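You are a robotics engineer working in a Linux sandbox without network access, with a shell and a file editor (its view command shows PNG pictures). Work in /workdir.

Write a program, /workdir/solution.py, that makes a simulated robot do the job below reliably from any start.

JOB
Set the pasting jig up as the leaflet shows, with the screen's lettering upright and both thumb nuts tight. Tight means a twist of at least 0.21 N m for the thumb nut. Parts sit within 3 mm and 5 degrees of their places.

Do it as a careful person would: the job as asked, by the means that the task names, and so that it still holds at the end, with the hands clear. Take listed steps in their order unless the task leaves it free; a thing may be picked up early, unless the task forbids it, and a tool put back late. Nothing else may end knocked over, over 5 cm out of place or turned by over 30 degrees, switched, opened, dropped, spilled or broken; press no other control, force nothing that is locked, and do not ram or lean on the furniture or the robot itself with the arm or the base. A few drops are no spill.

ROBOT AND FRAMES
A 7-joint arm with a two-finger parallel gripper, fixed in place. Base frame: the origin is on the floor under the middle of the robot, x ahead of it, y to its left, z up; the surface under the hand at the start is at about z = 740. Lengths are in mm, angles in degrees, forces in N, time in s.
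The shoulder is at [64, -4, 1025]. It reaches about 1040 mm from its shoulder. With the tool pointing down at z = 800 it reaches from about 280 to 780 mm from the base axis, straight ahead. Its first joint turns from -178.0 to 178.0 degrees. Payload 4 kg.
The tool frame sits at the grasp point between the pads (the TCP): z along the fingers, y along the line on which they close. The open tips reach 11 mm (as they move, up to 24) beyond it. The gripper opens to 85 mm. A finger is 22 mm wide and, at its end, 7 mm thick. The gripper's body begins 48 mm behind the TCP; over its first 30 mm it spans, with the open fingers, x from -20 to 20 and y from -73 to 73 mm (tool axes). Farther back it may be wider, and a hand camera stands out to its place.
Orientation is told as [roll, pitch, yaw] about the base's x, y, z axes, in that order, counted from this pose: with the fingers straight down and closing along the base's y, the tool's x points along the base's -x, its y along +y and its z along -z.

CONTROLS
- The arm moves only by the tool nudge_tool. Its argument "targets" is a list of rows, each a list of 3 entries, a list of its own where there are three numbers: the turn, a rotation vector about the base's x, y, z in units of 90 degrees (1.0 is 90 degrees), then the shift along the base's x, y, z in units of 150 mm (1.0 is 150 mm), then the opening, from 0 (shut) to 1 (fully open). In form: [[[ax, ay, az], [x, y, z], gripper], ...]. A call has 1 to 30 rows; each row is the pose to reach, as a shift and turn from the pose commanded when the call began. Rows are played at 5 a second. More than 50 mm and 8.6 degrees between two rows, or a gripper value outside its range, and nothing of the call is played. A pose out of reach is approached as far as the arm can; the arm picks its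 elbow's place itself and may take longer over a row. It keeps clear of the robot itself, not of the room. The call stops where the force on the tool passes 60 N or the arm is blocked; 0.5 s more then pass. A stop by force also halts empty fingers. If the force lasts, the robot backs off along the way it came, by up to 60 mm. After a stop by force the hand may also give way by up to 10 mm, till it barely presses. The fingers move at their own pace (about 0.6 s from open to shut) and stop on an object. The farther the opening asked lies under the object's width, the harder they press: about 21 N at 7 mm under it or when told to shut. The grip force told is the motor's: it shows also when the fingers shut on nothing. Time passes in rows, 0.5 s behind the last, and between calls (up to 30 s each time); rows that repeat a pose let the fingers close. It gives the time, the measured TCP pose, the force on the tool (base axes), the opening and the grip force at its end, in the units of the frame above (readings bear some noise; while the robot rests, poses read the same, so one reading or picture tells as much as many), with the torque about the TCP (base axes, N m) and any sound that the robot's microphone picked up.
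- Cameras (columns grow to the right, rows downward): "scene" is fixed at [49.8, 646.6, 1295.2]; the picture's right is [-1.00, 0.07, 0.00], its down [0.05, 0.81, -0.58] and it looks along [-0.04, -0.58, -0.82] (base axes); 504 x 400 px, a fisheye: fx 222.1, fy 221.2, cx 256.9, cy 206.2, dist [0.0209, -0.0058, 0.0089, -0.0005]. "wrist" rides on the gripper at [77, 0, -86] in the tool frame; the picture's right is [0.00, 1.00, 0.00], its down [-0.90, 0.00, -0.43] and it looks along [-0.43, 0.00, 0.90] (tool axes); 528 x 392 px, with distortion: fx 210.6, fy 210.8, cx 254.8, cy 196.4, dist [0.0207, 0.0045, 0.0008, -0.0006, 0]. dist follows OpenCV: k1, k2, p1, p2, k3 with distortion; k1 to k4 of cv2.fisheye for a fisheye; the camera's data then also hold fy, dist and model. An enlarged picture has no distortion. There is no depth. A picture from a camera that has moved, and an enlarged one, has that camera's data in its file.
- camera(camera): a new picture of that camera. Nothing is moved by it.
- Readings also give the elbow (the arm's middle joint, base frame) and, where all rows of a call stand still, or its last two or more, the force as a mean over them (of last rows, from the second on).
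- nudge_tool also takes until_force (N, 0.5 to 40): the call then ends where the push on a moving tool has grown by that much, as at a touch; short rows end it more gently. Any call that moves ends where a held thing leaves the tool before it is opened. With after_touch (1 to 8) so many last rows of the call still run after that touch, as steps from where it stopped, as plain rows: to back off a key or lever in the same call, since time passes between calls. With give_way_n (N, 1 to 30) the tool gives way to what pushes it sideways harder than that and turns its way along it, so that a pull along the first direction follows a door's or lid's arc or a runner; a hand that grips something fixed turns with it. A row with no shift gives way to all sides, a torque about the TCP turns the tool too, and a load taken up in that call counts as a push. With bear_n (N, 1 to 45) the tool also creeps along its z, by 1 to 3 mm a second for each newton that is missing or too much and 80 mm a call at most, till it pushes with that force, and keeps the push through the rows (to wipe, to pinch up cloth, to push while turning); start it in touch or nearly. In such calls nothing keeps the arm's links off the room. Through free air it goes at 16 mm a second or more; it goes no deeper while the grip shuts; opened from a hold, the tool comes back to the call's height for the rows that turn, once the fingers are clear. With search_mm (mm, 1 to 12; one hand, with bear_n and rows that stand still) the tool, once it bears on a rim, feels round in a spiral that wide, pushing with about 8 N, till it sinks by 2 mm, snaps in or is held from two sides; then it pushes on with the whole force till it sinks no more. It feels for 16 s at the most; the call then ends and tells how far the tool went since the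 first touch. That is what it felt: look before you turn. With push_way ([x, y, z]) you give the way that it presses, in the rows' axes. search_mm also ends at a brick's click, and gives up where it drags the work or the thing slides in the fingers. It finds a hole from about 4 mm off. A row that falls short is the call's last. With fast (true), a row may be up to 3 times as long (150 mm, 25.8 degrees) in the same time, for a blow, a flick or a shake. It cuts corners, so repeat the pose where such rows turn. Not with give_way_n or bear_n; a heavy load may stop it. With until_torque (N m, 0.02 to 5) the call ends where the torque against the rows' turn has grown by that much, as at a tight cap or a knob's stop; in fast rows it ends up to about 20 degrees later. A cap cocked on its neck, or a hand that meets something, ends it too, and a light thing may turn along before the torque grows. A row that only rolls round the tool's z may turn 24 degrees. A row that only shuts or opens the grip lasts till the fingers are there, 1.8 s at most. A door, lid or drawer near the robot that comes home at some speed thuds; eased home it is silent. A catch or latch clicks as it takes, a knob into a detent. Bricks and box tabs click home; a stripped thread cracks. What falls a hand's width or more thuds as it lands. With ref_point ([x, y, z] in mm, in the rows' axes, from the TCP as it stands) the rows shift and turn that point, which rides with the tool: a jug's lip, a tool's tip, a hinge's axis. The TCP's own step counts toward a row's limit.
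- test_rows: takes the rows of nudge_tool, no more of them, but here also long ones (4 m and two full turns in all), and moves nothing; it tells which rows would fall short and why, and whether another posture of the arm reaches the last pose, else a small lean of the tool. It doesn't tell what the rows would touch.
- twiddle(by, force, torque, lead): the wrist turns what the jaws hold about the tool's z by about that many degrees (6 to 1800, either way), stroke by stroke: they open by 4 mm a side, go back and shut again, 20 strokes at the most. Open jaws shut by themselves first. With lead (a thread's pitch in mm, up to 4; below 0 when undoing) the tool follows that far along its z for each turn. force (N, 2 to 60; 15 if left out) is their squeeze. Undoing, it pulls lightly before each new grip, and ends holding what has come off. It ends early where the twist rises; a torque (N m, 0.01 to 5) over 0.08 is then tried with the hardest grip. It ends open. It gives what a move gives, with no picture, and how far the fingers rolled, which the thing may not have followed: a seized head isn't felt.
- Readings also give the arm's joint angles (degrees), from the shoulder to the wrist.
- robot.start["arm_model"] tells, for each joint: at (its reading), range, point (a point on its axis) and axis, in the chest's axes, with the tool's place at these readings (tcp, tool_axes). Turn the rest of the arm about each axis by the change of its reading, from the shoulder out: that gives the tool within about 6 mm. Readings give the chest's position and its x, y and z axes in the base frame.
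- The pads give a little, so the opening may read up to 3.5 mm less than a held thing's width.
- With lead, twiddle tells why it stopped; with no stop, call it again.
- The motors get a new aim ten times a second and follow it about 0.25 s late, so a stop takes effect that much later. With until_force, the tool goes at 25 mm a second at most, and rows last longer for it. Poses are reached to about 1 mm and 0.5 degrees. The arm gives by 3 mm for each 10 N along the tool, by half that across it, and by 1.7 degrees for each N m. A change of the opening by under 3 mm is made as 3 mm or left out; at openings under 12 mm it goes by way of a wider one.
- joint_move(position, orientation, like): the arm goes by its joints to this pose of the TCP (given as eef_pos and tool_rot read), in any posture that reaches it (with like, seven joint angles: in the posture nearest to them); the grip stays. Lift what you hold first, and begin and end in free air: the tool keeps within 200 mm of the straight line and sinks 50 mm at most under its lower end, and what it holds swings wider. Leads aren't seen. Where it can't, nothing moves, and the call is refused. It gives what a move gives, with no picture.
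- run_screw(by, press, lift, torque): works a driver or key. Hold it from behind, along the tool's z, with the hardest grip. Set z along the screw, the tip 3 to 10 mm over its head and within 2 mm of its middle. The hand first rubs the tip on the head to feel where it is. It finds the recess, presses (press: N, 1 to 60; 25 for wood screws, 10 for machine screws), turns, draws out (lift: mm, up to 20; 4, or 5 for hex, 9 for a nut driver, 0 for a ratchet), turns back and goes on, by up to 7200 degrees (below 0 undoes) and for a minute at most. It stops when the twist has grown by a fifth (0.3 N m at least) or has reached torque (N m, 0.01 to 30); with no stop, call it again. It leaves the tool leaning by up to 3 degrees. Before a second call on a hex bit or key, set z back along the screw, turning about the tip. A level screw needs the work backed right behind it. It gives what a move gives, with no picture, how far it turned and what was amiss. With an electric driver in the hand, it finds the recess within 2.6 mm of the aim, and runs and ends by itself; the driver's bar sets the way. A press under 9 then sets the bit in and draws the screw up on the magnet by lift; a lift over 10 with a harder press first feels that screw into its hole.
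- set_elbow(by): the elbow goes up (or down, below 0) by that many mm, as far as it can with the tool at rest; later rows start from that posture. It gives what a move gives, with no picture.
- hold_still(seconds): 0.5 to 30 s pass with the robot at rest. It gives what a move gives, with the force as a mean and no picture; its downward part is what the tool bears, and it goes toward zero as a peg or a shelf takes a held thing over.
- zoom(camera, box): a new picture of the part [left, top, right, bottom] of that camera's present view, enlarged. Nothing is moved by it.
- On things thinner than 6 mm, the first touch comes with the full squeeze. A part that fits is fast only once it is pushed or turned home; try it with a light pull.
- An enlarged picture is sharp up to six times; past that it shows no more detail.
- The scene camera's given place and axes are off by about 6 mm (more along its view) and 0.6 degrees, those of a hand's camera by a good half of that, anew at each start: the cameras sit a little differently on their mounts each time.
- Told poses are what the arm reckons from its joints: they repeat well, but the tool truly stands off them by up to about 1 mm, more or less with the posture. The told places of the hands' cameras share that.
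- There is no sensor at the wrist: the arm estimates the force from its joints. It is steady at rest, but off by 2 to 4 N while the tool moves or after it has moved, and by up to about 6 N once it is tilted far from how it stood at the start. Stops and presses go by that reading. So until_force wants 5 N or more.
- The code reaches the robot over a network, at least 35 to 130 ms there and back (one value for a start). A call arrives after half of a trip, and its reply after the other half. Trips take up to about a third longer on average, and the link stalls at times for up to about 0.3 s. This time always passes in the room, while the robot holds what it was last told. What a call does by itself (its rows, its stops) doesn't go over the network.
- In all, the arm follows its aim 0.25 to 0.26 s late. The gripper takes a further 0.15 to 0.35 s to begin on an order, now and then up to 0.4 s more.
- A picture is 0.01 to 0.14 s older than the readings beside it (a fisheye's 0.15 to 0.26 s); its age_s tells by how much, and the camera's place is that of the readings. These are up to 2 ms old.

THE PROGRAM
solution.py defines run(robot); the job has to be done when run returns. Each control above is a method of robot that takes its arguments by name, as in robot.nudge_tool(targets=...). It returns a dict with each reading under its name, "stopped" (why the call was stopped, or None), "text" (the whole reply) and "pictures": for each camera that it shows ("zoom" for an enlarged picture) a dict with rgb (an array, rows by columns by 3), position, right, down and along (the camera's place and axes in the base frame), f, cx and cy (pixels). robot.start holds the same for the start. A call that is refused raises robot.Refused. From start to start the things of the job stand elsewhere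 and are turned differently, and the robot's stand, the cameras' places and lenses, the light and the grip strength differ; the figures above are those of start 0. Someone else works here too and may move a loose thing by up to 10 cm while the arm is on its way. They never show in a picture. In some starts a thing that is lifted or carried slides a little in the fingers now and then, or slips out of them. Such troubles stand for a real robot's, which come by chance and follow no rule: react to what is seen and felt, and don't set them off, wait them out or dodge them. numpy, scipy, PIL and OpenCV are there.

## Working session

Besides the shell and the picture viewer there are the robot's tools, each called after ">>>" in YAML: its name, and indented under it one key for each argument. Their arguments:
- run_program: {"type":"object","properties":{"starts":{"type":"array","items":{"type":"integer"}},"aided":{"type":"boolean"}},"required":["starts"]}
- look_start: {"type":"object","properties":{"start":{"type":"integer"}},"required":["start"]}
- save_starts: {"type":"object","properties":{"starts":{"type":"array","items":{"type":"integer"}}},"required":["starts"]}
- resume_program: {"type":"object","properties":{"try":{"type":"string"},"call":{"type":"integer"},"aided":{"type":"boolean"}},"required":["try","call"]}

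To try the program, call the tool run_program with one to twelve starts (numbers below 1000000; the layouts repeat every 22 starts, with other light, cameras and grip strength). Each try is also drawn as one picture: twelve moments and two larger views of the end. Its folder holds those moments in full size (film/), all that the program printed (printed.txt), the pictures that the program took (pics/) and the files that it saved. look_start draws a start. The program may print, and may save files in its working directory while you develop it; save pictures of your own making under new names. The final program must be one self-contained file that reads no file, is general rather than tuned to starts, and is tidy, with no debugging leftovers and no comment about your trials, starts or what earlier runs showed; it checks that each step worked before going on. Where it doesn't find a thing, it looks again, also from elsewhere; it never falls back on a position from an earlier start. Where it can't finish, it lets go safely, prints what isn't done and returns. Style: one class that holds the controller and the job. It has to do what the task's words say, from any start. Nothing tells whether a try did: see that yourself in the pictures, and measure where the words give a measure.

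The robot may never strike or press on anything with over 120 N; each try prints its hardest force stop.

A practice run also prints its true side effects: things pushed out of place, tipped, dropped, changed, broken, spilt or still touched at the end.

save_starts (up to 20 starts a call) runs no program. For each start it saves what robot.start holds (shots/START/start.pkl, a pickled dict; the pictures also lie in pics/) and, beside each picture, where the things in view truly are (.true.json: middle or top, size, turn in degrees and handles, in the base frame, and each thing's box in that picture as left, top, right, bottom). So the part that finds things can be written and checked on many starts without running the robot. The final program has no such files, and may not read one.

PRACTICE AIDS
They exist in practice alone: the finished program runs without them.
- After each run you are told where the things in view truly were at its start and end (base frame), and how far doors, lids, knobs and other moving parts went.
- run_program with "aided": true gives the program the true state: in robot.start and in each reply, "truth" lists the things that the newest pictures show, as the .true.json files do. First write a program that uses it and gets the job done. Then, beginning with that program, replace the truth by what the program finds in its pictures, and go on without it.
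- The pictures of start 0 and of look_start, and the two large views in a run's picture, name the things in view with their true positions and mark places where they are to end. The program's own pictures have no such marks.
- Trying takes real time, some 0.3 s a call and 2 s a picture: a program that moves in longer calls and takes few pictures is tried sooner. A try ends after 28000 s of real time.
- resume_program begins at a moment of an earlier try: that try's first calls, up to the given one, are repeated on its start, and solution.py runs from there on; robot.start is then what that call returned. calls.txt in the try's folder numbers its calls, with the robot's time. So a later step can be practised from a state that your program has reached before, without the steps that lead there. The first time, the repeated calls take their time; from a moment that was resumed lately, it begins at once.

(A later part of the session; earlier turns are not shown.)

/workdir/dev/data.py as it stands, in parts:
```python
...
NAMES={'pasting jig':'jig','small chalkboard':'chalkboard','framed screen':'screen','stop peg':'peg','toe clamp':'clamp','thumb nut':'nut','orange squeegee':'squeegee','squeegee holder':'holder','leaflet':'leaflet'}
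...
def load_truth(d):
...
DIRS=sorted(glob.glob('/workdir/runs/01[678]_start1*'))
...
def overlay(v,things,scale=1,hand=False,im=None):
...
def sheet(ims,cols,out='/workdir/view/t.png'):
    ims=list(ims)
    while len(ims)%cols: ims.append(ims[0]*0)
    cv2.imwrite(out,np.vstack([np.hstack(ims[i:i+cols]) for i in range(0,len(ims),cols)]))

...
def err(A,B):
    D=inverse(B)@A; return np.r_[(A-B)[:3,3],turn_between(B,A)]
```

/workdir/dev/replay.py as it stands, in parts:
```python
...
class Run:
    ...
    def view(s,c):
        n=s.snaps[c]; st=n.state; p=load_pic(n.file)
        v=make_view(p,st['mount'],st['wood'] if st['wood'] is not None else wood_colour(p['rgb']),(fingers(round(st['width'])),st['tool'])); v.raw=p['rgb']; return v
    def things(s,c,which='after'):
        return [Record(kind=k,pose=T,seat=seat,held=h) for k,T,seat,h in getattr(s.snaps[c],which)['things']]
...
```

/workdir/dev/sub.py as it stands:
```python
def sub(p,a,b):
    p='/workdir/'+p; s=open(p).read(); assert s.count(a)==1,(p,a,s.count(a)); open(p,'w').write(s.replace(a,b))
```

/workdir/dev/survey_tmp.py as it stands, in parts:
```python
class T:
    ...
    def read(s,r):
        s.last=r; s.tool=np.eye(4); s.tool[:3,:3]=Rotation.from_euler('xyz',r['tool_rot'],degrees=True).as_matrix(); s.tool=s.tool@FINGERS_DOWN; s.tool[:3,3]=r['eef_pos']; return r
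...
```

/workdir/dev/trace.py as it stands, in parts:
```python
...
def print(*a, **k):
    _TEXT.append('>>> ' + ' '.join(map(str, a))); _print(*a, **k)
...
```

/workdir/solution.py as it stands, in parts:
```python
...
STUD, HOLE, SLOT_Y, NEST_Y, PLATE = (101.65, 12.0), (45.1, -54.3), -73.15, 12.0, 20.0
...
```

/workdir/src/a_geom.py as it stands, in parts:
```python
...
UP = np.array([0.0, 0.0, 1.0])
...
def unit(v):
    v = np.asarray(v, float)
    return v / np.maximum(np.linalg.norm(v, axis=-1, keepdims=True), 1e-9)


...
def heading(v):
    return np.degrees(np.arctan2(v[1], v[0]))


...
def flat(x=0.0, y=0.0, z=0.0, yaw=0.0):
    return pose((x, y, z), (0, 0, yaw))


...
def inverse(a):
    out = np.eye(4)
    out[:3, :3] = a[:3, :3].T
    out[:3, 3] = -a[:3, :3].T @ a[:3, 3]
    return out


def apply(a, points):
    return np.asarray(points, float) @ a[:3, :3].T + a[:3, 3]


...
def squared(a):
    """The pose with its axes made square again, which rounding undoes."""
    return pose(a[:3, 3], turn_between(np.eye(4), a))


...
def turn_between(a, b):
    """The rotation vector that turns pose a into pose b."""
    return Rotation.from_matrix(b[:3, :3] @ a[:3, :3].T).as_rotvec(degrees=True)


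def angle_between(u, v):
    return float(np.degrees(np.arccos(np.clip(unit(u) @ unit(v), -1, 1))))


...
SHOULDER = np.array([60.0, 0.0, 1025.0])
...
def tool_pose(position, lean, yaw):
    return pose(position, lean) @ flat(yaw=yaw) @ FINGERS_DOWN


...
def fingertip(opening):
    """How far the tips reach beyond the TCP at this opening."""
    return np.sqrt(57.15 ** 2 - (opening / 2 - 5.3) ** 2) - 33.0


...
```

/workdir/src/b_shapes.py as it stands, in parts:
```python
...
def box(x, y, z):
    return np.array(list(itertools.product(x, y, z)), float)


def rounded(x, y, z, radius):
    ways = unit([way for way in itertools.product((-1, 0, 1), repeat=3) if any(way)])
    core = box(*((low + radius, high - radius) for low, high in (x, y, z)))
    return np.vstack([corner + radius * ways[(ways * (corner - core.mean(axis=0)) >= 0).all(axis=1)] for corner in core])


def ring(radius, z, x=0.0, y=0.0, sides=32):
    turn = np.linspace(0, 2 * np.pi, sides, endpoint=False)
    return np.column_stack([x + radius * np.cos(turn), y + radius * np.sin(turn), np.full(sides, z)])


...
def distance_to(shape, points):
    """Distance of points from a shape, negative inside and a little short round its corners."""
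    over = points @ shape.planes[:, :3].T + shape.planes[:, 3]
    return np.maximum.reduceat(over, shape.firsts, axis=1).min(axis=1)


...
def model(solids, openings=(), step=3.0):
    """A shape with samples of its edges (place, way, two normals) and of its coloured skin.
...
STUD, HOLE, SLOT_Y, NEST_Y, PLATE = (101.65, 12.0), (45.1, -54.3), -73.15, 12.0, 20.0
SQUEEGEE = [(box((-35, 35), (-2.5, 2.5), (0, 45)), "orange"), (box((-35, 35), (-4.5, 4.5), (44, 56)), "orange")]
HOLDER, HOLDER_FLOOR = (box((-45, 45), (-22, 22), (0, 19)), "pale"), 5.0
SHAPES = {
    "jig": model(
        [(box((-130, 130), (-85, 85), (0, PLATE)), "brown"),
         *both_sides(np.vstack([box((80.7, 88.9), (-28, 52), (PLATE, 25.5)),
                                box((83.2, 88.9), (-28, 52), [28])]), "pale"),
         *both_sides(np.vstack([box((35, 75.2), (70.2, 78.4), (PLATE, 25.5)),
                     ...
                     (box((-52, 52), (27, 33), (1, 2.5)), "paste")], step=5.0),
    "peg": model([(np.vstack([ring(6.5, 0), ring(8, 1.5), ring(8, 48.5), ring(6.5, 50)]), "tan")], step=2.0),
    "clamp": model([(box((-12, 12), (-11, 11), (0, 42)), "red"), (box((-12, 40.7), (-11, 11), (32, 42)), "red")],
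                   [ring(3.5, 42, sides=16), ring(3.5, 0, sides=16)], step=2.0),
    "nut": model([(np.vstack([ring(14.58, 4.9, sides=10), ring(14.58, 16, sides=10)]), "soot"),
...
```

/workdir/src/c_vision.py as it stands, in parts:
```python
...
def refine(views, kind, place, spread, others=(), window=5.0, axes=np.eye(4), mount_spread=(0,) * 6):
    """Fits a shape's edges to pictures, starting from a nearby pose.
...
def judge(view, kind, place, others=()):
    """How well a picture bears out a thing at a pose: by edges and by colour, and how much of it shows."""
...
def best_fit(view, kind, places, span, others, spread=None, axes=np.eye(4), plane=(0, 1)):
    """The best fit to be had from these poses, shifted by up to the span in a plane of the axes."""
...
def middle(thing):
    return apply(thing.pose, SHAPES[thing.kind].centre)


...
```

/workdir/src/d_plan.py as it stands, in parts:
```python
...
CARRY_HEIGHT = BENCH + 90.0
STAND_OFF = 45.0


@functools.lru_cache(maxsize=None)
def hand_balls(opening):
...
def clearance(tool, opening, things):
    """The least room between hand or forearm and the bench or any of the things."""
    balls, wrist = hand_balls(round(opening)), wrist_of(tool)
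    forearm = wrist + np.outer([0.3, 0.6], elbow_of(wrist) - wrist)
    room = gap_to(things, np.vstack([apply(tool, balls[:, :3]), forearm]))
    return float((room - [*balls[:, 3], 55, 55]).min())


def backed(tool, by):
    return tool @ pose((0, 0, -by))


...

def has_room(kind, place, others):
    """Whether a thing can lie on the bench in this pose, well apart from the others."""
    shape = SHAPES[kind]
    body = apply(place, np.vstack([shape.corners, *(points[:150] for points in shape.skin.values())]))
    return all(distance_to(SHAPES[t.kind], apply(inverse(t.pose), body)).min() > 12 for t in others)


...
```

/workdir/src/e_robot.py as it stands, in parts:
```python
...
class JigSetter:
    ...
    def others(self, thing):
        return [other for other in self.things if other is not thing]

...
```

View /workdir/view/t.png

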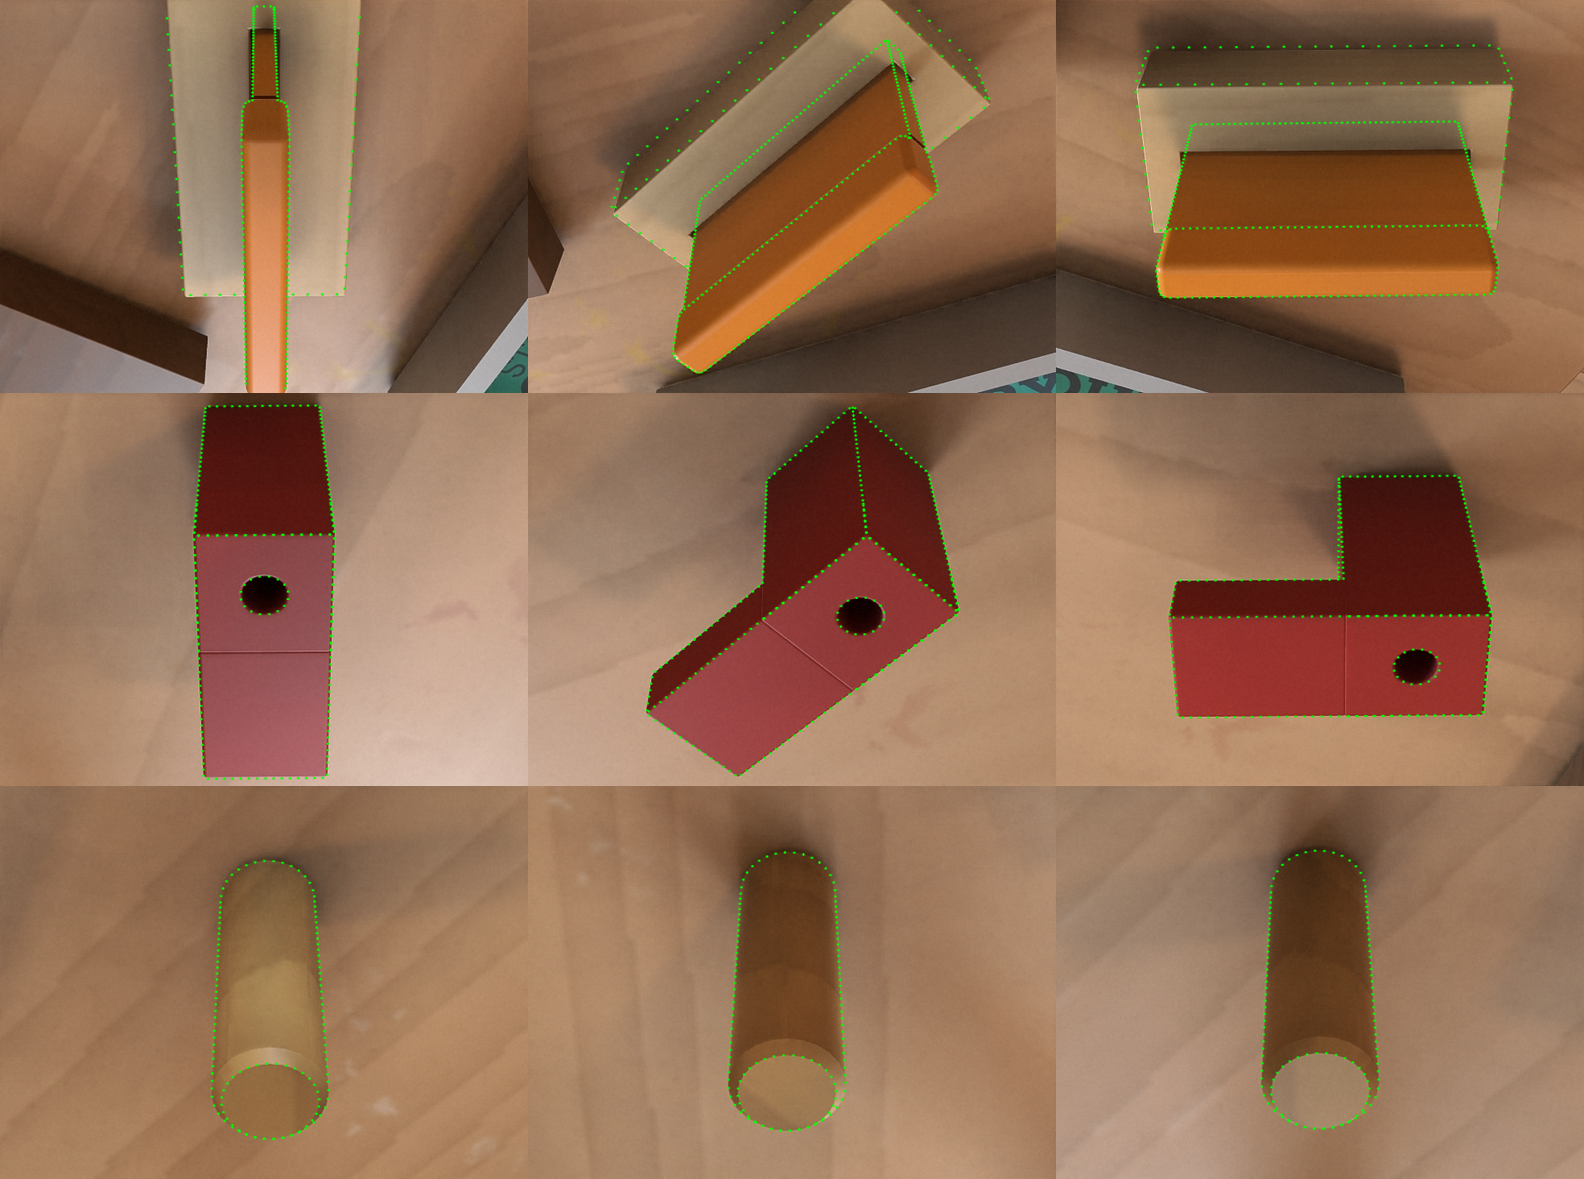

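```bash
cd /workdir && python3 - <<'EOF'
exec(open('/workdir/dev/sub.py').read())
sub('src/b_shapes.py','''SQUEEGEE = [(box((-35, 35), (-2.5, 2.5), (0, 45)), "orange"), (box((-35, 35), (-4.5, 4.5), (44, 56)), "orange")]''','''SQUEEGEE = [(box((-35, 35), (-2.5, 2.5), (0, 44.6)), "orange"),
            (rounded((-35, 35), (-4.5, 4.5), (42.8, 56), 1.8), "orange")]''')
sub('src/b_shapes.py','''    "peg": model([(np.vstack([ring(6.5, 0), ring(8, 1.5), ring(8, 48.5), ring(6.5, 50)]), "tan")], step=2.0),
    "clamp": model([(box((-12, 12), (-11, 11), (0, 42)), "red"), (box((-12, 40.7), (-11, 11), (32, 42)), "red")],
                   [ring(3.5, 42, sides=16), ring(3.5, 0, sides=16)], step=2.0),''','''    "peg": model([(np.vstack([ring(6.6, 0), ring(8, 1.5), ring(8, 48.5), ring(6.6, 50)]), "tan")],
                 [ring(6.6, 0), ring(6.6, 50)], step=2.0),
    "clamp": model([(box((-11.9, 12), (-11, 11), (0, 42)), "red"), (box((-11.9, 41), (-11, 11), (32.4, 42)), "red")],
                   [ring(3.9, 42, sides=16), ring(3.9, 0, sides=16)], step=2.0),''')
EOF
cat > dev/held.py <<'EOF'
exec(open('/workdir/dev/replay.py').read())
INV={v:k for k,v in NAMES.items()}
def cases(names):
    for d in sorted(sum([glob.glob('/workdir/runs/'+a+'*') for a in names],[])):
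        if not os.path.exists(d+'/log.pkl'): continue
        r=Run(d); last=None; grip=None
        for c,n in r.snaps.items():
            if n.who=='fetch': grip=None; k=0
            if n.who=='locate_held' and n.truth:
                b=[t for t in r.things(c,'state') if t.held][0]
                if grip is None: grip=inverse(n.state['tool'])@b.pose
                k+=1
                tr=[t for t in n.truth if t['name']==INV[b.kind]]
                if tr and k<=2: yield Record(r=r,c=c,name=d[14:]+' %d'%c,kind=b.kind,tool=n.state['tool'],prior=squared(n.state['tool']@grip),truth=min(tr,key=lambda t:np.linalg.norm(t['centre']-middle(b))),k=k)
def terr(cs,P): return np.r_[cs.tool[:3,:3].T@(apply(P,SHAPES[cs.kind].centre)-cs.truth['centre']),angle_between(P[:3,2],UP)-cs.truth['tilt']]
EOF
cat > dev/t15.py <<'EOF'
exec(open('/workdir/dev/held.py').read())
ims=[]
for cs in cases(['021']):
    if cs.kind not in sys.argv[1].split(','): continue
    v=cs.r.view(cs.c)
    a=best_fit(v,cs.kind,[cs.prior],3,(),(1,1.2,.7,.7,.7,.5),cs.tool)
    P=refine([v],cs.kind,a.pose,(3,1.2,4,1,5,.5),(),6,cs.tool)[0]; b=judge(v,cs.kind,P)
    def d(P): return np.r_[cs.tool[:3,:3].T@(apply(P,SHAPES[cs.kind].centre)-apply(cs.prior,SHAPES[cs.kind].centre)),cs.tool[:3,:3].T@turn_between(cs.prior,P)].round(1)
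    print(cs.name,cs.kind,'%.2f'%a.edges,d(a.pose),'%.2f'%b.edges,d(P),'| truth',-terr(cs,cs.prior).round(1))
    if min(a.edges,b.edges)<.86:
        im=overlay(v,[(cs.kind,P)]); cv2.putText(im,cs.name,(5,16),0,.55,(255,255,255),2); ims.append(im)
if ims: sheet(ims[:9],3)
EOF
python3 dev/t15.py peg,clamp,squeegee,nut,chalkboard,screen | sort -k3,3 -s
```

```text
021_start0 33 chalkboard 0.98 [-0.9  1.1  0.3  0.2  0.   0.3] 0.97 [-0.9  1.1  0.3  0.1  0.   0.3] | truth [ 0.6  0.1  0.7 -0.2]
021_start0 37 chalkboard 0.97 [-1.2  1.2  0.4  0.1  0.1  0.3] 0.97 [-1.2  1.2  0.5  0.1  0.1  0.3] | truth [-0.3  0.1  0.6 -0.2]
021_start19 33 chalkboard 0.97 [ 0.9 -0.2  0.5  0.2  0.1 -0.3] 0.97 [ 0.9 -0.2  0.5  0.1  0.2 -0.3] | truth [ 1.6 -0.7  0.6 -0.3]
021_start19 37 chalkboard 0.97 [ 0.8 -0.   0.5  0.2  0.  -0.4] 0.97 [ 0.9 -0.   0.5  0.2  0.1 -0.4] | truth [ 1.2 -0.4  0.9 -0.4]
021_start21 35 chalkboard 0.80 [-0.7  1.6  0.3 -0.9 -0.1 -0.1] 0.79 [-0.7  1.8  1.7 -2.6  0.  -0.1] | truth [-0.4 -0.5  7.6  1.8]
021_start21 39 chalkboard 0.73 [-0.5  1.5  0.3 -0.   0.3 -0.2] 0.70 [-0.6  1.7  0.6 -0.6 -0.2 -0.1] | truth [-0.3  0.3  8.  -2. ]
021_start3 34 chalkboard 0.92 [-0.1 -1.4 -0.4  0.  -0.2  0.4] 0.91 [-0.1 -1.4 -0.4 -0.  -0.2  0.5] | truth [-1.2  0.1  0.9 -0.2]
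021_start3 38 chalkboard 0.92 [-0.1 -1.5 -0.2 -0.  -0.3  0.5] 0.92 [-0.1 -1.5 -0.2 -0.  -0.3  0.5] | truth [-0.9 -0.6  0.1 -0.5]
021_start0 176 clamp 1.00 [-0.8  1.2  0.4  0.   0.3  0.4] 1.00 [-0.8  1.2  0.4  0.   0.4  0.5] | truth [ 1.1  0.6 -0.8 -0.2]
021_start0 181 clamp 1.00 [-0.5  1.7  0.9  0.   0.4  0.4] 1.00 [-0.5  1.7  0.9  0.1  0.4  0.5] | truth [ 1.1  0.1  0.2 -0.3]
021_start0 200 clamp 1.00 [ 0.1  1.7 -0.3 -0.2  0.3  0.2] 1.00 [ 0.1  1.8 -0.3 -0.3  0.3  0.2] | truth [ 1.   0.2 -1.6 -0.1]
021_start0 205 clamp 1.00 [ 0.2  1.8 -0.5 -0.2  0.2  0.2] 1.00 [ 0.3  1.8 -0.5 -0.3  0.2  0.2] | truth [ 1.2 -0.2 -1.6  0.5]
021_start19 139 clamp 0.98 [-1.   0.1 -0.   0.4  0.1 -0.4] 0.98 [-1.   0.  -0.   0.5  0.1 -0.4] | truth [ 0.6 -0.1 -1.7 -0.1]
021_start19 144 clamp 0.99 [-1.1  0.3 -0.3  0.2  0.1 -0.3] 0.99 [-0.9  0.3 -0.6  0.2  1.  -0.3] | truth [ 0.  -0.4 -1.2 -0.7]
021_start19 183 clamp 1.00 [-2.4  0.5  0.6  0.5  0.4 -0.8] 1.00 [-2.4  0.5  0.6  0.4  0.4 -0.9] | truth [ 0.  -0.1 -0.5 -0.2]
021_start19 188 clamp 0.99 [-2.4  0.6  0.5  0.5  0.4 -0.8] 1.00 [-2.4  0.6  0.5  0.5  0.4 -0.8] | truth [-0.2 -0.2 -0.8 -0.5]
021_start21 156 clamp 0.81 [-0.2  1.7 -0.2  0.4  0.9 -0.1] 0.81 [-0.2  1.7 -0.2  0.4  0.9 -0.1] | truth [ 1.5 -0.2  1.6  2.7]
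021_start21 161 clamp 1.00 [-0.6  1.1  1.7  0.3  3.2  0.2] 1.00 [-0.5  1.1  1.8  0.3  3.2  0.2] | truth [ 1.6 -0.5  1.7 -2.4]
021_start21 187 clamp 0.93 [ 1.5 -0.2  2.6 -0.1  1.6 -0.1] 1.00 [ 1.3 -0.2  3.1 -0.   1.9 -0.1] | truth [2.  0.2 2.2 0.9]
021_start21 192 clamp 0.94 [ 1.4 -0.2  2.5 -0.1  1.7 -0.1] 1.00 [ 1.3 -0.2  3.  -0.1  2.  -0.1] | truth [ 1.3 -0.2  2.  -1.3]
021_start3 142 clamp 0.98 [-0.7 -1.3  0.3  0.   0.4  0.9] 0.98 [-0.7 -1.3  0.3  0.1  0.4  0.9] | truth [-1.2 -0.4  0.3  0.6]
021_start3 147 clamp 1.00 [-0.8 -1.5  0.7 -0.   0.3  0.8] 1.00 [-0.8 -1.5  0.7  0.   0.3  0.8] | truth [-0.7 -0.6 -0.3  0.5]
021_start3 167 clamp 1.00 [-1.  -1.4  0.1  0.1  0.   0.7] 1.00 [-1.  -1.4  0.1  0.1  0.   0.7] | truth [-0.7  0.  -0.6 -0.2]
021_start3 172 clamp 1.00 [-0.9 -1.7  0.5  0.1  0.   0.6] 0.99 [-1.  -1.7  0.6  0.2  0.   0.7] | truth [-0.2 -0.7  0.1 -0.2]
021_start0 224 nut 0.92 [ 0.2  1.3 -0.2  0.3 -0.3  0.3] 0.93 [ 0.2  1.3 -0.2  0.3 -0.3  0.4] | truth [ 1.  -0.2 -0.4  0.8]
021_start0 229 nut 0.93 [ 0.3  1.4 -0.3  0.4 -0.2  0.3] 0.93 [ 0.3  1.4 -0.3  0.4 -0.2  0.4] | truth [ 1.8  0.4 -0.3 -0.5]
021_start0 282 nut 0.92 [-0.8  1.6  0.6  0.1 -0.3  0.1] 0.92 [-0.8  1.6  0.6  0.1 -0.3  0.1] | truth [ 0.8  0.7  0.2 -0.1]
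021_start0 287 nut 0.93 [-1.   1.3  0.7  0.1 -0.2  0.2] 0.93 [-1.   1.3  0.8  0.1 -0.2  0.2] | truth [-0.2  0.4  0.1 -0.1]
021_start19 207 nut 0.94 [ 0.   2.   0.2  0.3 -0.4 -0.5] 0.94 [ 0.   2.   0.2  0.3 -0.5 -0.6] | truth [ 0.2  1.  -0.4  0.6]
021_start19 212 nut 0.93 [ 0.4  1.7  0.1  0.3 -0.4 -0.5] 0.93 [ 0.4  1.7  0.1  0.3 -0.4 -0.6] | truth [ 0.4  0.8 -0.2 -0.4]
021_start19 267 nut 0.92 [-1.   2.1 -0.7  0.4  0.1 -0.4] 0.92 [-1.   2.1 -0.8  0.5  0.2 -0.5] | truth [-0.3  0.5 -0.8  0.7]
021_start19 272 nut 0.93 [-0.8  1.8 -0.3  0.5  0.2 -0.4] 0.93 [-0.8  1.8 -0.3  0.5  0.2 -0.5] | truth [-0.4  0.7 -0.1 -0.3]
021_start21 217 nut 0.94 [-1.4  0.6 -2.8  0.1 -0.5 -0.1] 0.94 [-1.3  0.6 -2.8  0.1 -0.5 -0.1] | truth [ 0.4 -0.1 -3.  -0.2]
021_start21 222 nut 0.94 [-1.2  0.6 -2.7  0.1 -0.5 -0.1] 0.94 [-1.2  0.6 -2.7  0.1 -0.4 -0.2] | truth [ 0.3  0.2 -2.4 -0.3]
021_start21 280 nut 0.81 [-0.7  0.9  0.8 -0.3  0.1  0.1] 0.78 [-0.9  0.9  1.1 -0.5 -0.1  0.3] | truth [ 1.7  0.5  0.8 -0.2]
021_start21 285 nut 0.84 [ 0.2  0.5 -0.   0.5  0.7 -0.1] 0.81 [ 0.3  0.5 -0.   1.   1.  -0.1] | truth [ 1.6  0.3  0.4 -0.1]
021_start3 191 nut 0.91 [ 0.4 -1.2 -0.4  0.  -0.2  0.4] 0.91 [ 0.4 -1.2 -0.4  0.  -0.2  0.5] | truth [-0.2 -0.6 -0.2 -0.1]
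021_start3 196 nut 0.98 [ 0.5 -1.3 -0.6  0.  -0.3  0.4] 0.98 [ 0.5 -1.3 -0.6  0.1 -0.3  0.5] | truth [-0.1 -0.6 -1.  -0.4]
021_start3 250 nut 0.96 [-0.3 -0.9  0.6  0.1 -0.   0.2] 0.96 [-0.3 -0.9  0.6  0.1 -0.   0.3] | truth [-1.2 -0.4  0.7 -0.1]
021_start3 264 nut 0.95 [ 0.6 -0.8  0.6 -0.1 -0.3  0.2] 0.94 [ 0.6 -0.8  0.6 -0.1 -0.3  0.3] | truth [ 0.3 -0.2  1.2 -0.4]
021_start3 269 nut 0.97 [ 0.5 -1.7  0.1 -0.  -0.1  0.2] 0.96 [ 0.5 -1.7  0.1 -0.  -0.1  0.3] | truth [-0.3 -0.6  0.2 -0.4]
021_start0 53 peg 1.00 [-0.2 -0.4 -0.1 -0.6  0.2  0. ] 0.99 [-0.2 -0.4 -0.  -0.6  0.2 -0. ] | truth [ 1.3 -0.3 -0.3  0.6]
021_start0 58 peg 0.98 [-0.3 -0.1  0.  -0.6  0.4 -0.1] 0.98 [-0.3 -0.1  0.1 -0.6  0.5 -0.1] | truth [ 0.4  0.4 -0.5 -0.7]
021_start0 127 peg 0.98 [-0.6 -0.4  0.  -0.8 -0.1 -0. ] 0.98 [-0.6 -0.4  0.  -0.8 -0.1 -0.1] | truth [ 0.6 -0.2  0.1  0.8]
021_start0 132 peg 0.96 [-0.2 -0.5  0.  -0.8 -0.1 -0. ] 0.96 [-0.2 -0.5  0.1 -0.8 -0.  -0.1] | truth [ 0.5 -0.5  0.5 -1. ]
021_start19 56 peg 0.90 [ 0.7  1.3 -0.4  2.1  0.2  0.2] 0.91 [ 0.8  1.3 -0.6  2.1  0.2  0.2] | truth [ 1.9 -0.5 -0.8  1.7]
021_start19 61 peg 0.94 [ 0.7  1.2 -0.6  2.   0.2  0. ] 0.94 [ 0.8  1.2 -0.7  2.   0.1 -0.1] | truth [ 1.1  0.1 -1.1 -1.3]
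021_start19 86 peg 0.95 [ 0.7  1.9 -1.3  0.   0.4  0. ] 0.95 [ 0.9  1.9 -1.5  0.   0.4 -0. ] | truth [ 1.4  0.6 -1.1 -0.1]
021_start19 91 peg 0.95 [ 0.6  1.9 -1.  -0.   0.4 -0. ] 0.96 [ 0.8  1.9 -1.2 -0.   0.4  0. ] | truth [ 1.1  0.4 -1.5 -0.7]
021_start21 55 peg 0.97 [ 0.3 -0.1  1.3  0.6  0.  -0.1] 0.97 [ 0.2 -0.1  1.5  0.6  0.1 -0.2] | truth [1.  0.2 1.4 0.7]
021_start21 60 peg 0.95 [ 0.2  0.   1.1  0.6  0.  -0. ] 0.96 [ 0.2  0.   1.2  0.6  0.1 -0.1] | truth [1.7 0.3 1.7 0.2]
021_start21 85 peg 0.95 [ 0.1 -0.3  0.2  1.1  0.   0. ] 0.95 [ 0.  -0.3  0.3  1.1  0.  -0. ] | truth [1.  0.  0.7 0.8]
021_start21 90 peg 0.96 [ 0.2 -0.4  0.3  1.  -0.   0.1] 0.96 [ 0.1 -0.4  0.4  1.   0.   0.2] | truth [ 1.4  0.   0.4 -1.2]
021_start3 55 peg 1.00 [-0.5  0.1  0.8  1.2 -0.3  0. ] 1.00 [-0.6  0.1  0.9  1.2 -0.2  0.1] | truth [-1.  -0.5  1.8  0.6]
021_start3 60 peg 0.99 [-0.6  0.2  1.   1.  -0.1 -0.1] 0.99 [-0.7  0.2  1.2  1.   0.  -0.2] | truth [-1.7 -0.5  1.3 -1. ]
021_start3 90 peg 0.99 [ 1.   0.3 -0.9  1.   0.4  0. ] 0.99 [ 1.1  0.3 -1.   1.   0.4  0.1] | truth [ 0.1 -0.9 -0.2  0.8]
021_start3 95 peg 1.00 [ 1.   0.6 -0.6  0.9  0.4 -0.1] 1.00 [ 1.1  0.6 -0.7  0.9  0.4 -0.2] | truth [-0.1  0.2 -0.2 -0.4]
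021_start0 157 screen 0.98 [-0.7 -0.9  0.8  0.4 -0.3  0.3] 0.98 [-0.7 -0.9  0.8  0.4 -0.3  0.3] | truth [ 0.9 -0.6  1.2  0.6]
021_start0 161 screen 0.99 [-0.5 -0.6  0.6  0.5 -0.3  0.3] 0.99 [-0.5 -0.5  0.6  0.5 -0.3  0.3] | truth [ 0.8 -0.3  1.1 -0.9]
021_start19 117 screen 0.98 [-3.   0.4  0.1 -0.3  0.1 -0.3] 0.98 [-3.   0.4  0.1 -0.3  0.1 -0.4] | truth [-2.1  0.6 -0.2 -0.1]
021_start19 121 screen 0.97 [-2.8  0.3  0.1 -0.3  0.1 -0.4] 0.98 [-2.8  0.3  0.1 -0.3  0.1 -0.4] | truth [-2.   0.3  0.1 -0.6]
021_start21 135 screen 0.95 [-0.3  1.3 -0.2  0.1 -0.  -0.1] 0.95 [-0.3  1.3 -0.2  0.1 -0.  -0.1] | truth [ 0.7  0.   0.3 -0.3]
021_start21 139 screen 0.98 [-0.2  1.3 -0.2  0.1 -0.  -0.1] 0.98 [-0.2  1.3 -0.2  0.1 -0.1 -0.1] | truth [ 0.5  0.4  0.6 -0.1]
021_start3 122 screen 0.95 [-0.3  1.2  0.2  0.  -0.3  0.5] 0.95 [-0.3  1.2  0.2  0.  -0.3  0.5] | truth [-0.2  0.7  0.7 -0.2]
021_start3 126 screen 0.97 [-0.4  1.3  0.  -0.  -0.3  0.6] 0.97 [-0.4  1.3  0.   0.  -0.3  0.6] | truth [-0.2  0.2  0.1 -0.6]
021_start0 340 squeegee 0.99 [ 1.1  1.  -0.4  1.   0.6  0.5] 0.98 [ 1.1  1.  -0.5  1.1  0.7  0.5] | truth [ 1.8 -0.4 -0.1  0.8]
021_start0 345 squeegee 0.97 [ 0.8  1.4 -0.8  0.6  0.3  0.2] 0.97 [ 0.8  1.4 -0.8  0.7  0.4  0.3] | truth [ 2.3 -0.  -0.7 -0.5]
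021_start0 362 squeegee 0.97 [-0.2  1.2 -0.8  0.7 -1.4  0.3] 0.97 [-0.2  1.2 -0.9  0.7 -1.6  0.3] | truth [ 0.9 -0.  -1.6 -0.2]
021_start0 367 squeegee 0.95 [-0.   1.5 -1.   0.4 -1.5  0.2] 0.95 [-0.   1.5 -1.   0.4 -1.6  0.2] | truth [ 1.4 -0.4 -2.2 -0.3]
021_start19 328 squeegee 0.92 [-3.8  0.2 -0.4  0.2 -1.1 -0.1] 0.92 [-3.9  0.3 -0.2  0.1 -1.3 -0.2] | truth [-1.4  0.1 -1.6 -0.1]
021_start19 333 squeegee 0.90 [-2.8 -0.  -1.3  0.3 -0.5 -0.1] 0.90 [-2.4 -0.  -1.7  0.3 -0.1 -0.1] | truth [-2.2  0.3 -1.9  0.5]
021_start19 370 squeegee 0.57 [ 0.7  1.5  0.7 -1.7  0.  -0.4] 0.62 [ 0.4  1.6  1.1 -1.9 -0.2 -0.5] | truth [ 5.   2.  11.   5.7]
021_start19 375 squeegee 0.60 [ 0.3  0.8 -0.9 -2.3  0.3 -0.1] 0.63 [ 1.4  0.9 -2.2 -2.7  0.9 -0.2] | truth [ 5.2  1.8 10.5  3.7]
021_start21 344 squeegee 0.98 [-0.5  1.3 -0.3  0.6 -1.3 -0.3] 0.98 [-0.5  1.3 -0.3  0.6 -1.4 -0.3] | truth [ 1.3 -0.3 -1.1  0.6]
021_start21 349 squeegee 0.93 [ 0.3  1.6 -0.8  0.5 -0.7 -0.3] 0.99 [-0.1  1.7 -0.7  0.5 -1.5 -0.4] | truth [ 1.2 -0.4 -1.  -0.7]
021_start3 330 squeegee 0.96 [ 0.9 -1.3  0.1 -0.7  0.4  0.4] 0.97 [ 0.9 -1.3  0.1 -0.8  0.5  0.4] | truth [ 0.4 -0.2  0.5  0.8]
021_start3 335 squeegee 0.89 [ 0.7 -1.5  0.1 -0.5  0.6  0.1] 0.98 [ 0.6 -1.7  0.5 -0.6  0.7  0.5] | truth [0.  0.2 0.4 0.7]
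```

View /workdir/view/t.png

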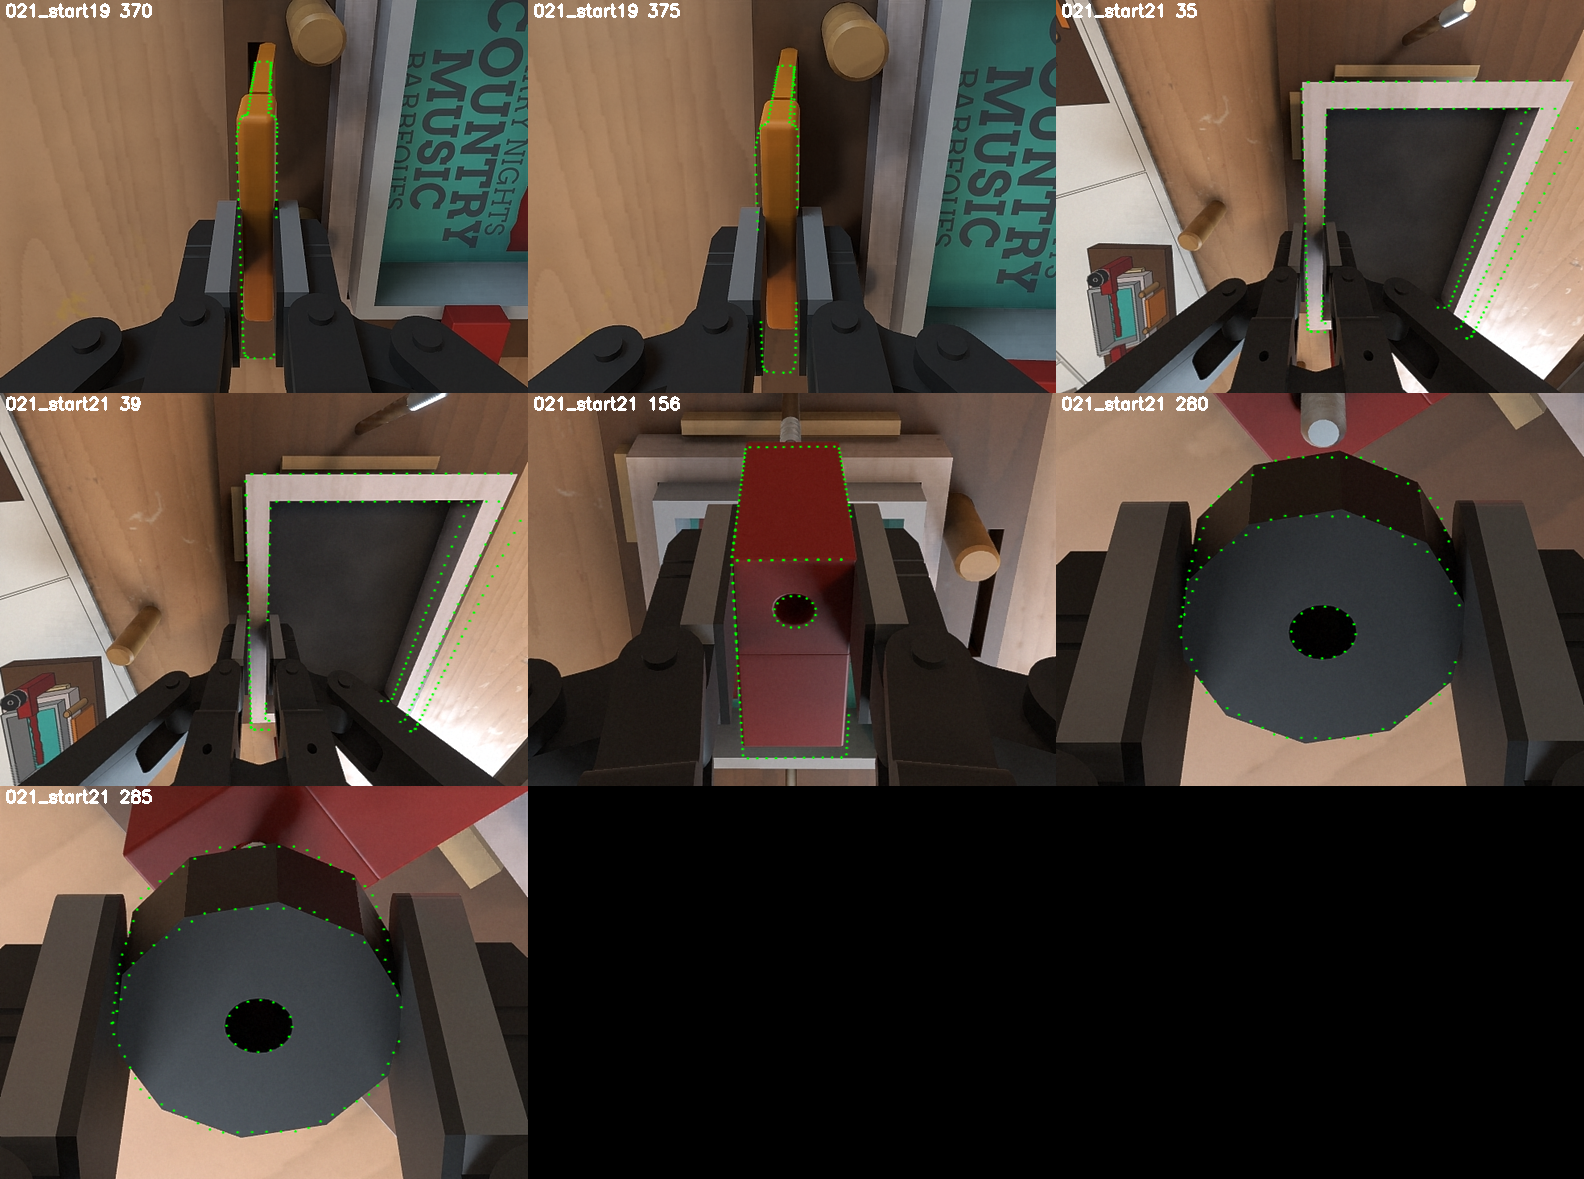

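```bash
cd /workdir && python3 - <<'EOF'
exec(open('/workdir/dev/sub.py').read())
s=open('src/d_plan.py').read()
s=s[:s.index('def has_room')]+'''def room_for(kind, place, others):
    """The least distance between a thing in this pose and the others."""
    shape = SHAPES[kind]
    body = apply(place, np.vstack([shape.edges[:, :3], *(points[:150] for points in shape.skin.values())]))
    return min((distance_to(SHAPES[t.kind], apply(inverse(t.pose), body)).min() for t in others), default=np.inf)


def range_of(point):
    return np.linalg.norm((point - SHOULDER)[:2])


def plan_pull(jig, home, stud, others):
    """Poses through which the jig slides when one stud is pulled into reach of the upright hand.

    Of the ways to pull, the one is taken that keeps the jig nearest its home and off other things.
    """
    choices = []
    for aside in range(-60, 61, 10):
        path = [jig]
        while range_of(apply(path[-1], stud)) > NUT_RANGE - 5:
            arm = path[-1][:3, :3] @ stud
            pull = 3 * flat(yaw=aside)[:3, :3] @ unit((SHOULDER - apply(path[-1], stud)) * [1, 1, 0])
            turn = np.cross(arm, pull)[2] / (arm[:2] @ arm[:2] + JIG_GYRATION ** 2)
            path.append(flat(*(path[-1][:3, 3] + pull - turn * np.cross(UP, arm)),
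                             heading(path[-1][:3, 0]) + np.degrees(turn)))
        strayed = max(np.linalg.norm((path[-1] - home)[:2, 3]) / 50, abs(turn_between(home, path[-1])[2]) / 30)
        crowded = max(0.0, 8 - min(room_for("jig", place, others) for place in path[::-3]))
        choices.append((strayed + 10 * max(0.0, strayed - 0.85) + 0.05 * crowded, path))
    return min(choices, key=lambda choice: choice[0])[1]


def twisting_grip(nut, others):
    """The tool pose along a nut's axis that leaves the hand the most room for its strokes."""
    position = apply(nut, UP * (fingertip(28) + 3.0))
    outward = heading(position - SHOULDER) + 180

    def room(roll):
        return min(20.0, *(clearance(backed(tool_pose(position, (0, 0, 0), outward + roll + stroke), 30), 44, others)
                           for stroke in range(-150, 151, 30)))

    return tool_pose(position, (0, 0, 0), outward + max((30, 0, 60, -30, 90, -60, 120), key=room))


def misplaced(kind, place, seat):
    """How far the farthest corner of a thing is from where it should be; for round things, their axis."""
    points = np.array([(0, 0, 0), 2 * SHAPES[kind].centre]) if kind in ("peg", "nut") else SHAPES[kind].corners
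    return np.linalg.norm(apply(place, points) - apply(seat, points), axis=1).max()
'''
s=s.replace('STAND_OFF = 45.0\n','STAND_OFF = 45.0\nNUT_RANGE = 705.0\nJIG_GYRATION = 80.0\n')
open('src/d_plan.py','w').write(s)
EOF
cat > dev/t16.py <<'EOF'
exec(open('/workdir/dev/data.py').read())
for d in DIRS:
    th=[Record(kind=k,pose=T) for k,T in load_truth(d)]; J=[t.pose for t in th if t.kind=='jig'][0]
    oth=[t for t in th if t.kind in('nut','holder','squeegee','leaflet')]
    msg=''
    for sg in (1,-1):
        stud=np.array([sg*STUD[0],12,0]); P=J
        if range_of(apply(J,stud))>NUT_RANGE:
            path=plan_pull(J,J,stud,oth); P=path[-1]
            msg+=' PULL n%d %s %s'%(len(path),err(P,J)[[0,1,5]],[(t.kind,round(room_for('jig',J,[t])),round(min(room_for('jig',p,[t]) for p in path))) for t in oth])
        N=P@flat(*stud[:2],62); lf=[t for t in th if t.kind=='leaflet']
        o=heading(N[:3,3]-SHOULDER)+180
        msg+=' leaflet room %d'%min(clearance(backed(tool_pose(apply(N,UP*25),(0,0,0),o+r),30),44,lf) for r in range(-180,180,15))
    print(int(d[-3:])%22,msg)
EOF
python3 dev/t16.py; grep -A3 twiddle runs/021_start0/calls.txt | head; sed -n 24,50p runs/021_start21/calls.txt | tr '\n' ';'
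```

```text
12  leaflet room 95 leaflet room 95
13  leaflet room 95 leaflet room 95
14  leaflet room 95 leaflet room 95
15  leaflet room 95 leaflet room 95
16  PULL n7 [-8.1  -6.65 -5.49] [('squeegee', 51, 51), ('nut', 105, 101), ('nut', 55, 55), ('holder', 41, 41), ('leaflet', 82, 78)] leaflet room 95 leaflet room 95
17  PULL n9 [-8.43 -8.98 -7.73] [('squeegee', 46, 46), ('nut', 154, 154), ('nut', 143, 143), ('leaflet', 50, 50), ('holder', 35, 35)] leaflet room 95 leaflet room 95
18  leaflet room 95 leaflet room 95
19  leaflet room 95 leaflet room 95
20  leaflet room 95 leaflet room 95
21  leaflet room 95 leaflet room 95
0  leaflet room 95 leaflet room 95
1  leaflet room 95 leaflet room 95
2  leaflet room 83 leaflet room 95
3  leaflet room 95 leaflet room 95
4  PULL n7 [-16.53  -4.1   -2.19] [('squeegee', 57, 57), ('nut', 16, 9), ('nut', 145, 145), ('leaflet', 49, 49), ('holder', 47, 47)] leaflet room 95 leaflet room 95
5  PULL n13 [-14.58 -12.89 -11.36] [('squeegee', 69, 69), ('nut', 158, 157), ('nut', 68, 68), ('leaflet', 85, 76), ('holder', 56, 56)] leaflet room 95 leaflet room 95
6  PULL n22 [-26.2  -21.07 -19.94] [('squeegee', 79, 79), ('nut', 133, 133), ('nut', 87, 33), ('leaflet', 44, 30), ('holder', 69, 69)] leaflet room 95 leaflet room 95
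7  leaflet room 91 leaflet room 95
8  PULL n4 [-3.5  -3.46 -2.83] [('squeegee', 39, 39), ('nut', 148, 146), ('nut', 74, 74), ('holder', 26, 26), ('leaflet', 77, 75)] leaflet room 95 leaflet room 95
9  leaflet room 95 leaflet room 95
10  leaflet room 95 leaflet room 95
11  leaflet room 95 leaflet room 95
242 392.7 s twiddle
243 393.5 s nudge_tool
244 395.7 s nudge_tool
245 395.7 s zoom
--
254 478.2 s twiddle
255 479.5 s nudge_tool
256 481.7 s nudge_tool
257 481.7 s zoom
--
24 36.5 s nudge_tool;25 36.6 s zoom;26 55.8 s nudge_tool;27 55.9 s zoom;28 57.2 s nudge_tool;29 59.9 s nudge_tool;30 61.3 s nudge_tool;31 63.0 s nudge_tool;32 64.8 s nudge_tool;33 69.4 s nudge_tool;34 71.2 s nudge_tool;35 71.2 s zoom;36 71.4 s zoom;37 72.5 s nudge_tool;38 74.0 s nudge_tool;39 74.0 s zoom;40 74.2 s zoom;41 77.0 s nudge_tool;42 78.4 s nudge_tool;43 80.6 s nudge_tool;44 80.6 s zoom;45 80.7 s zoom;46 93.3 s nudge_tool;47 95.6 s nudge_tool;48 95.7 s zoom;49 96.9 s nudge_tool;50 99.7 s nudge_tool;
```

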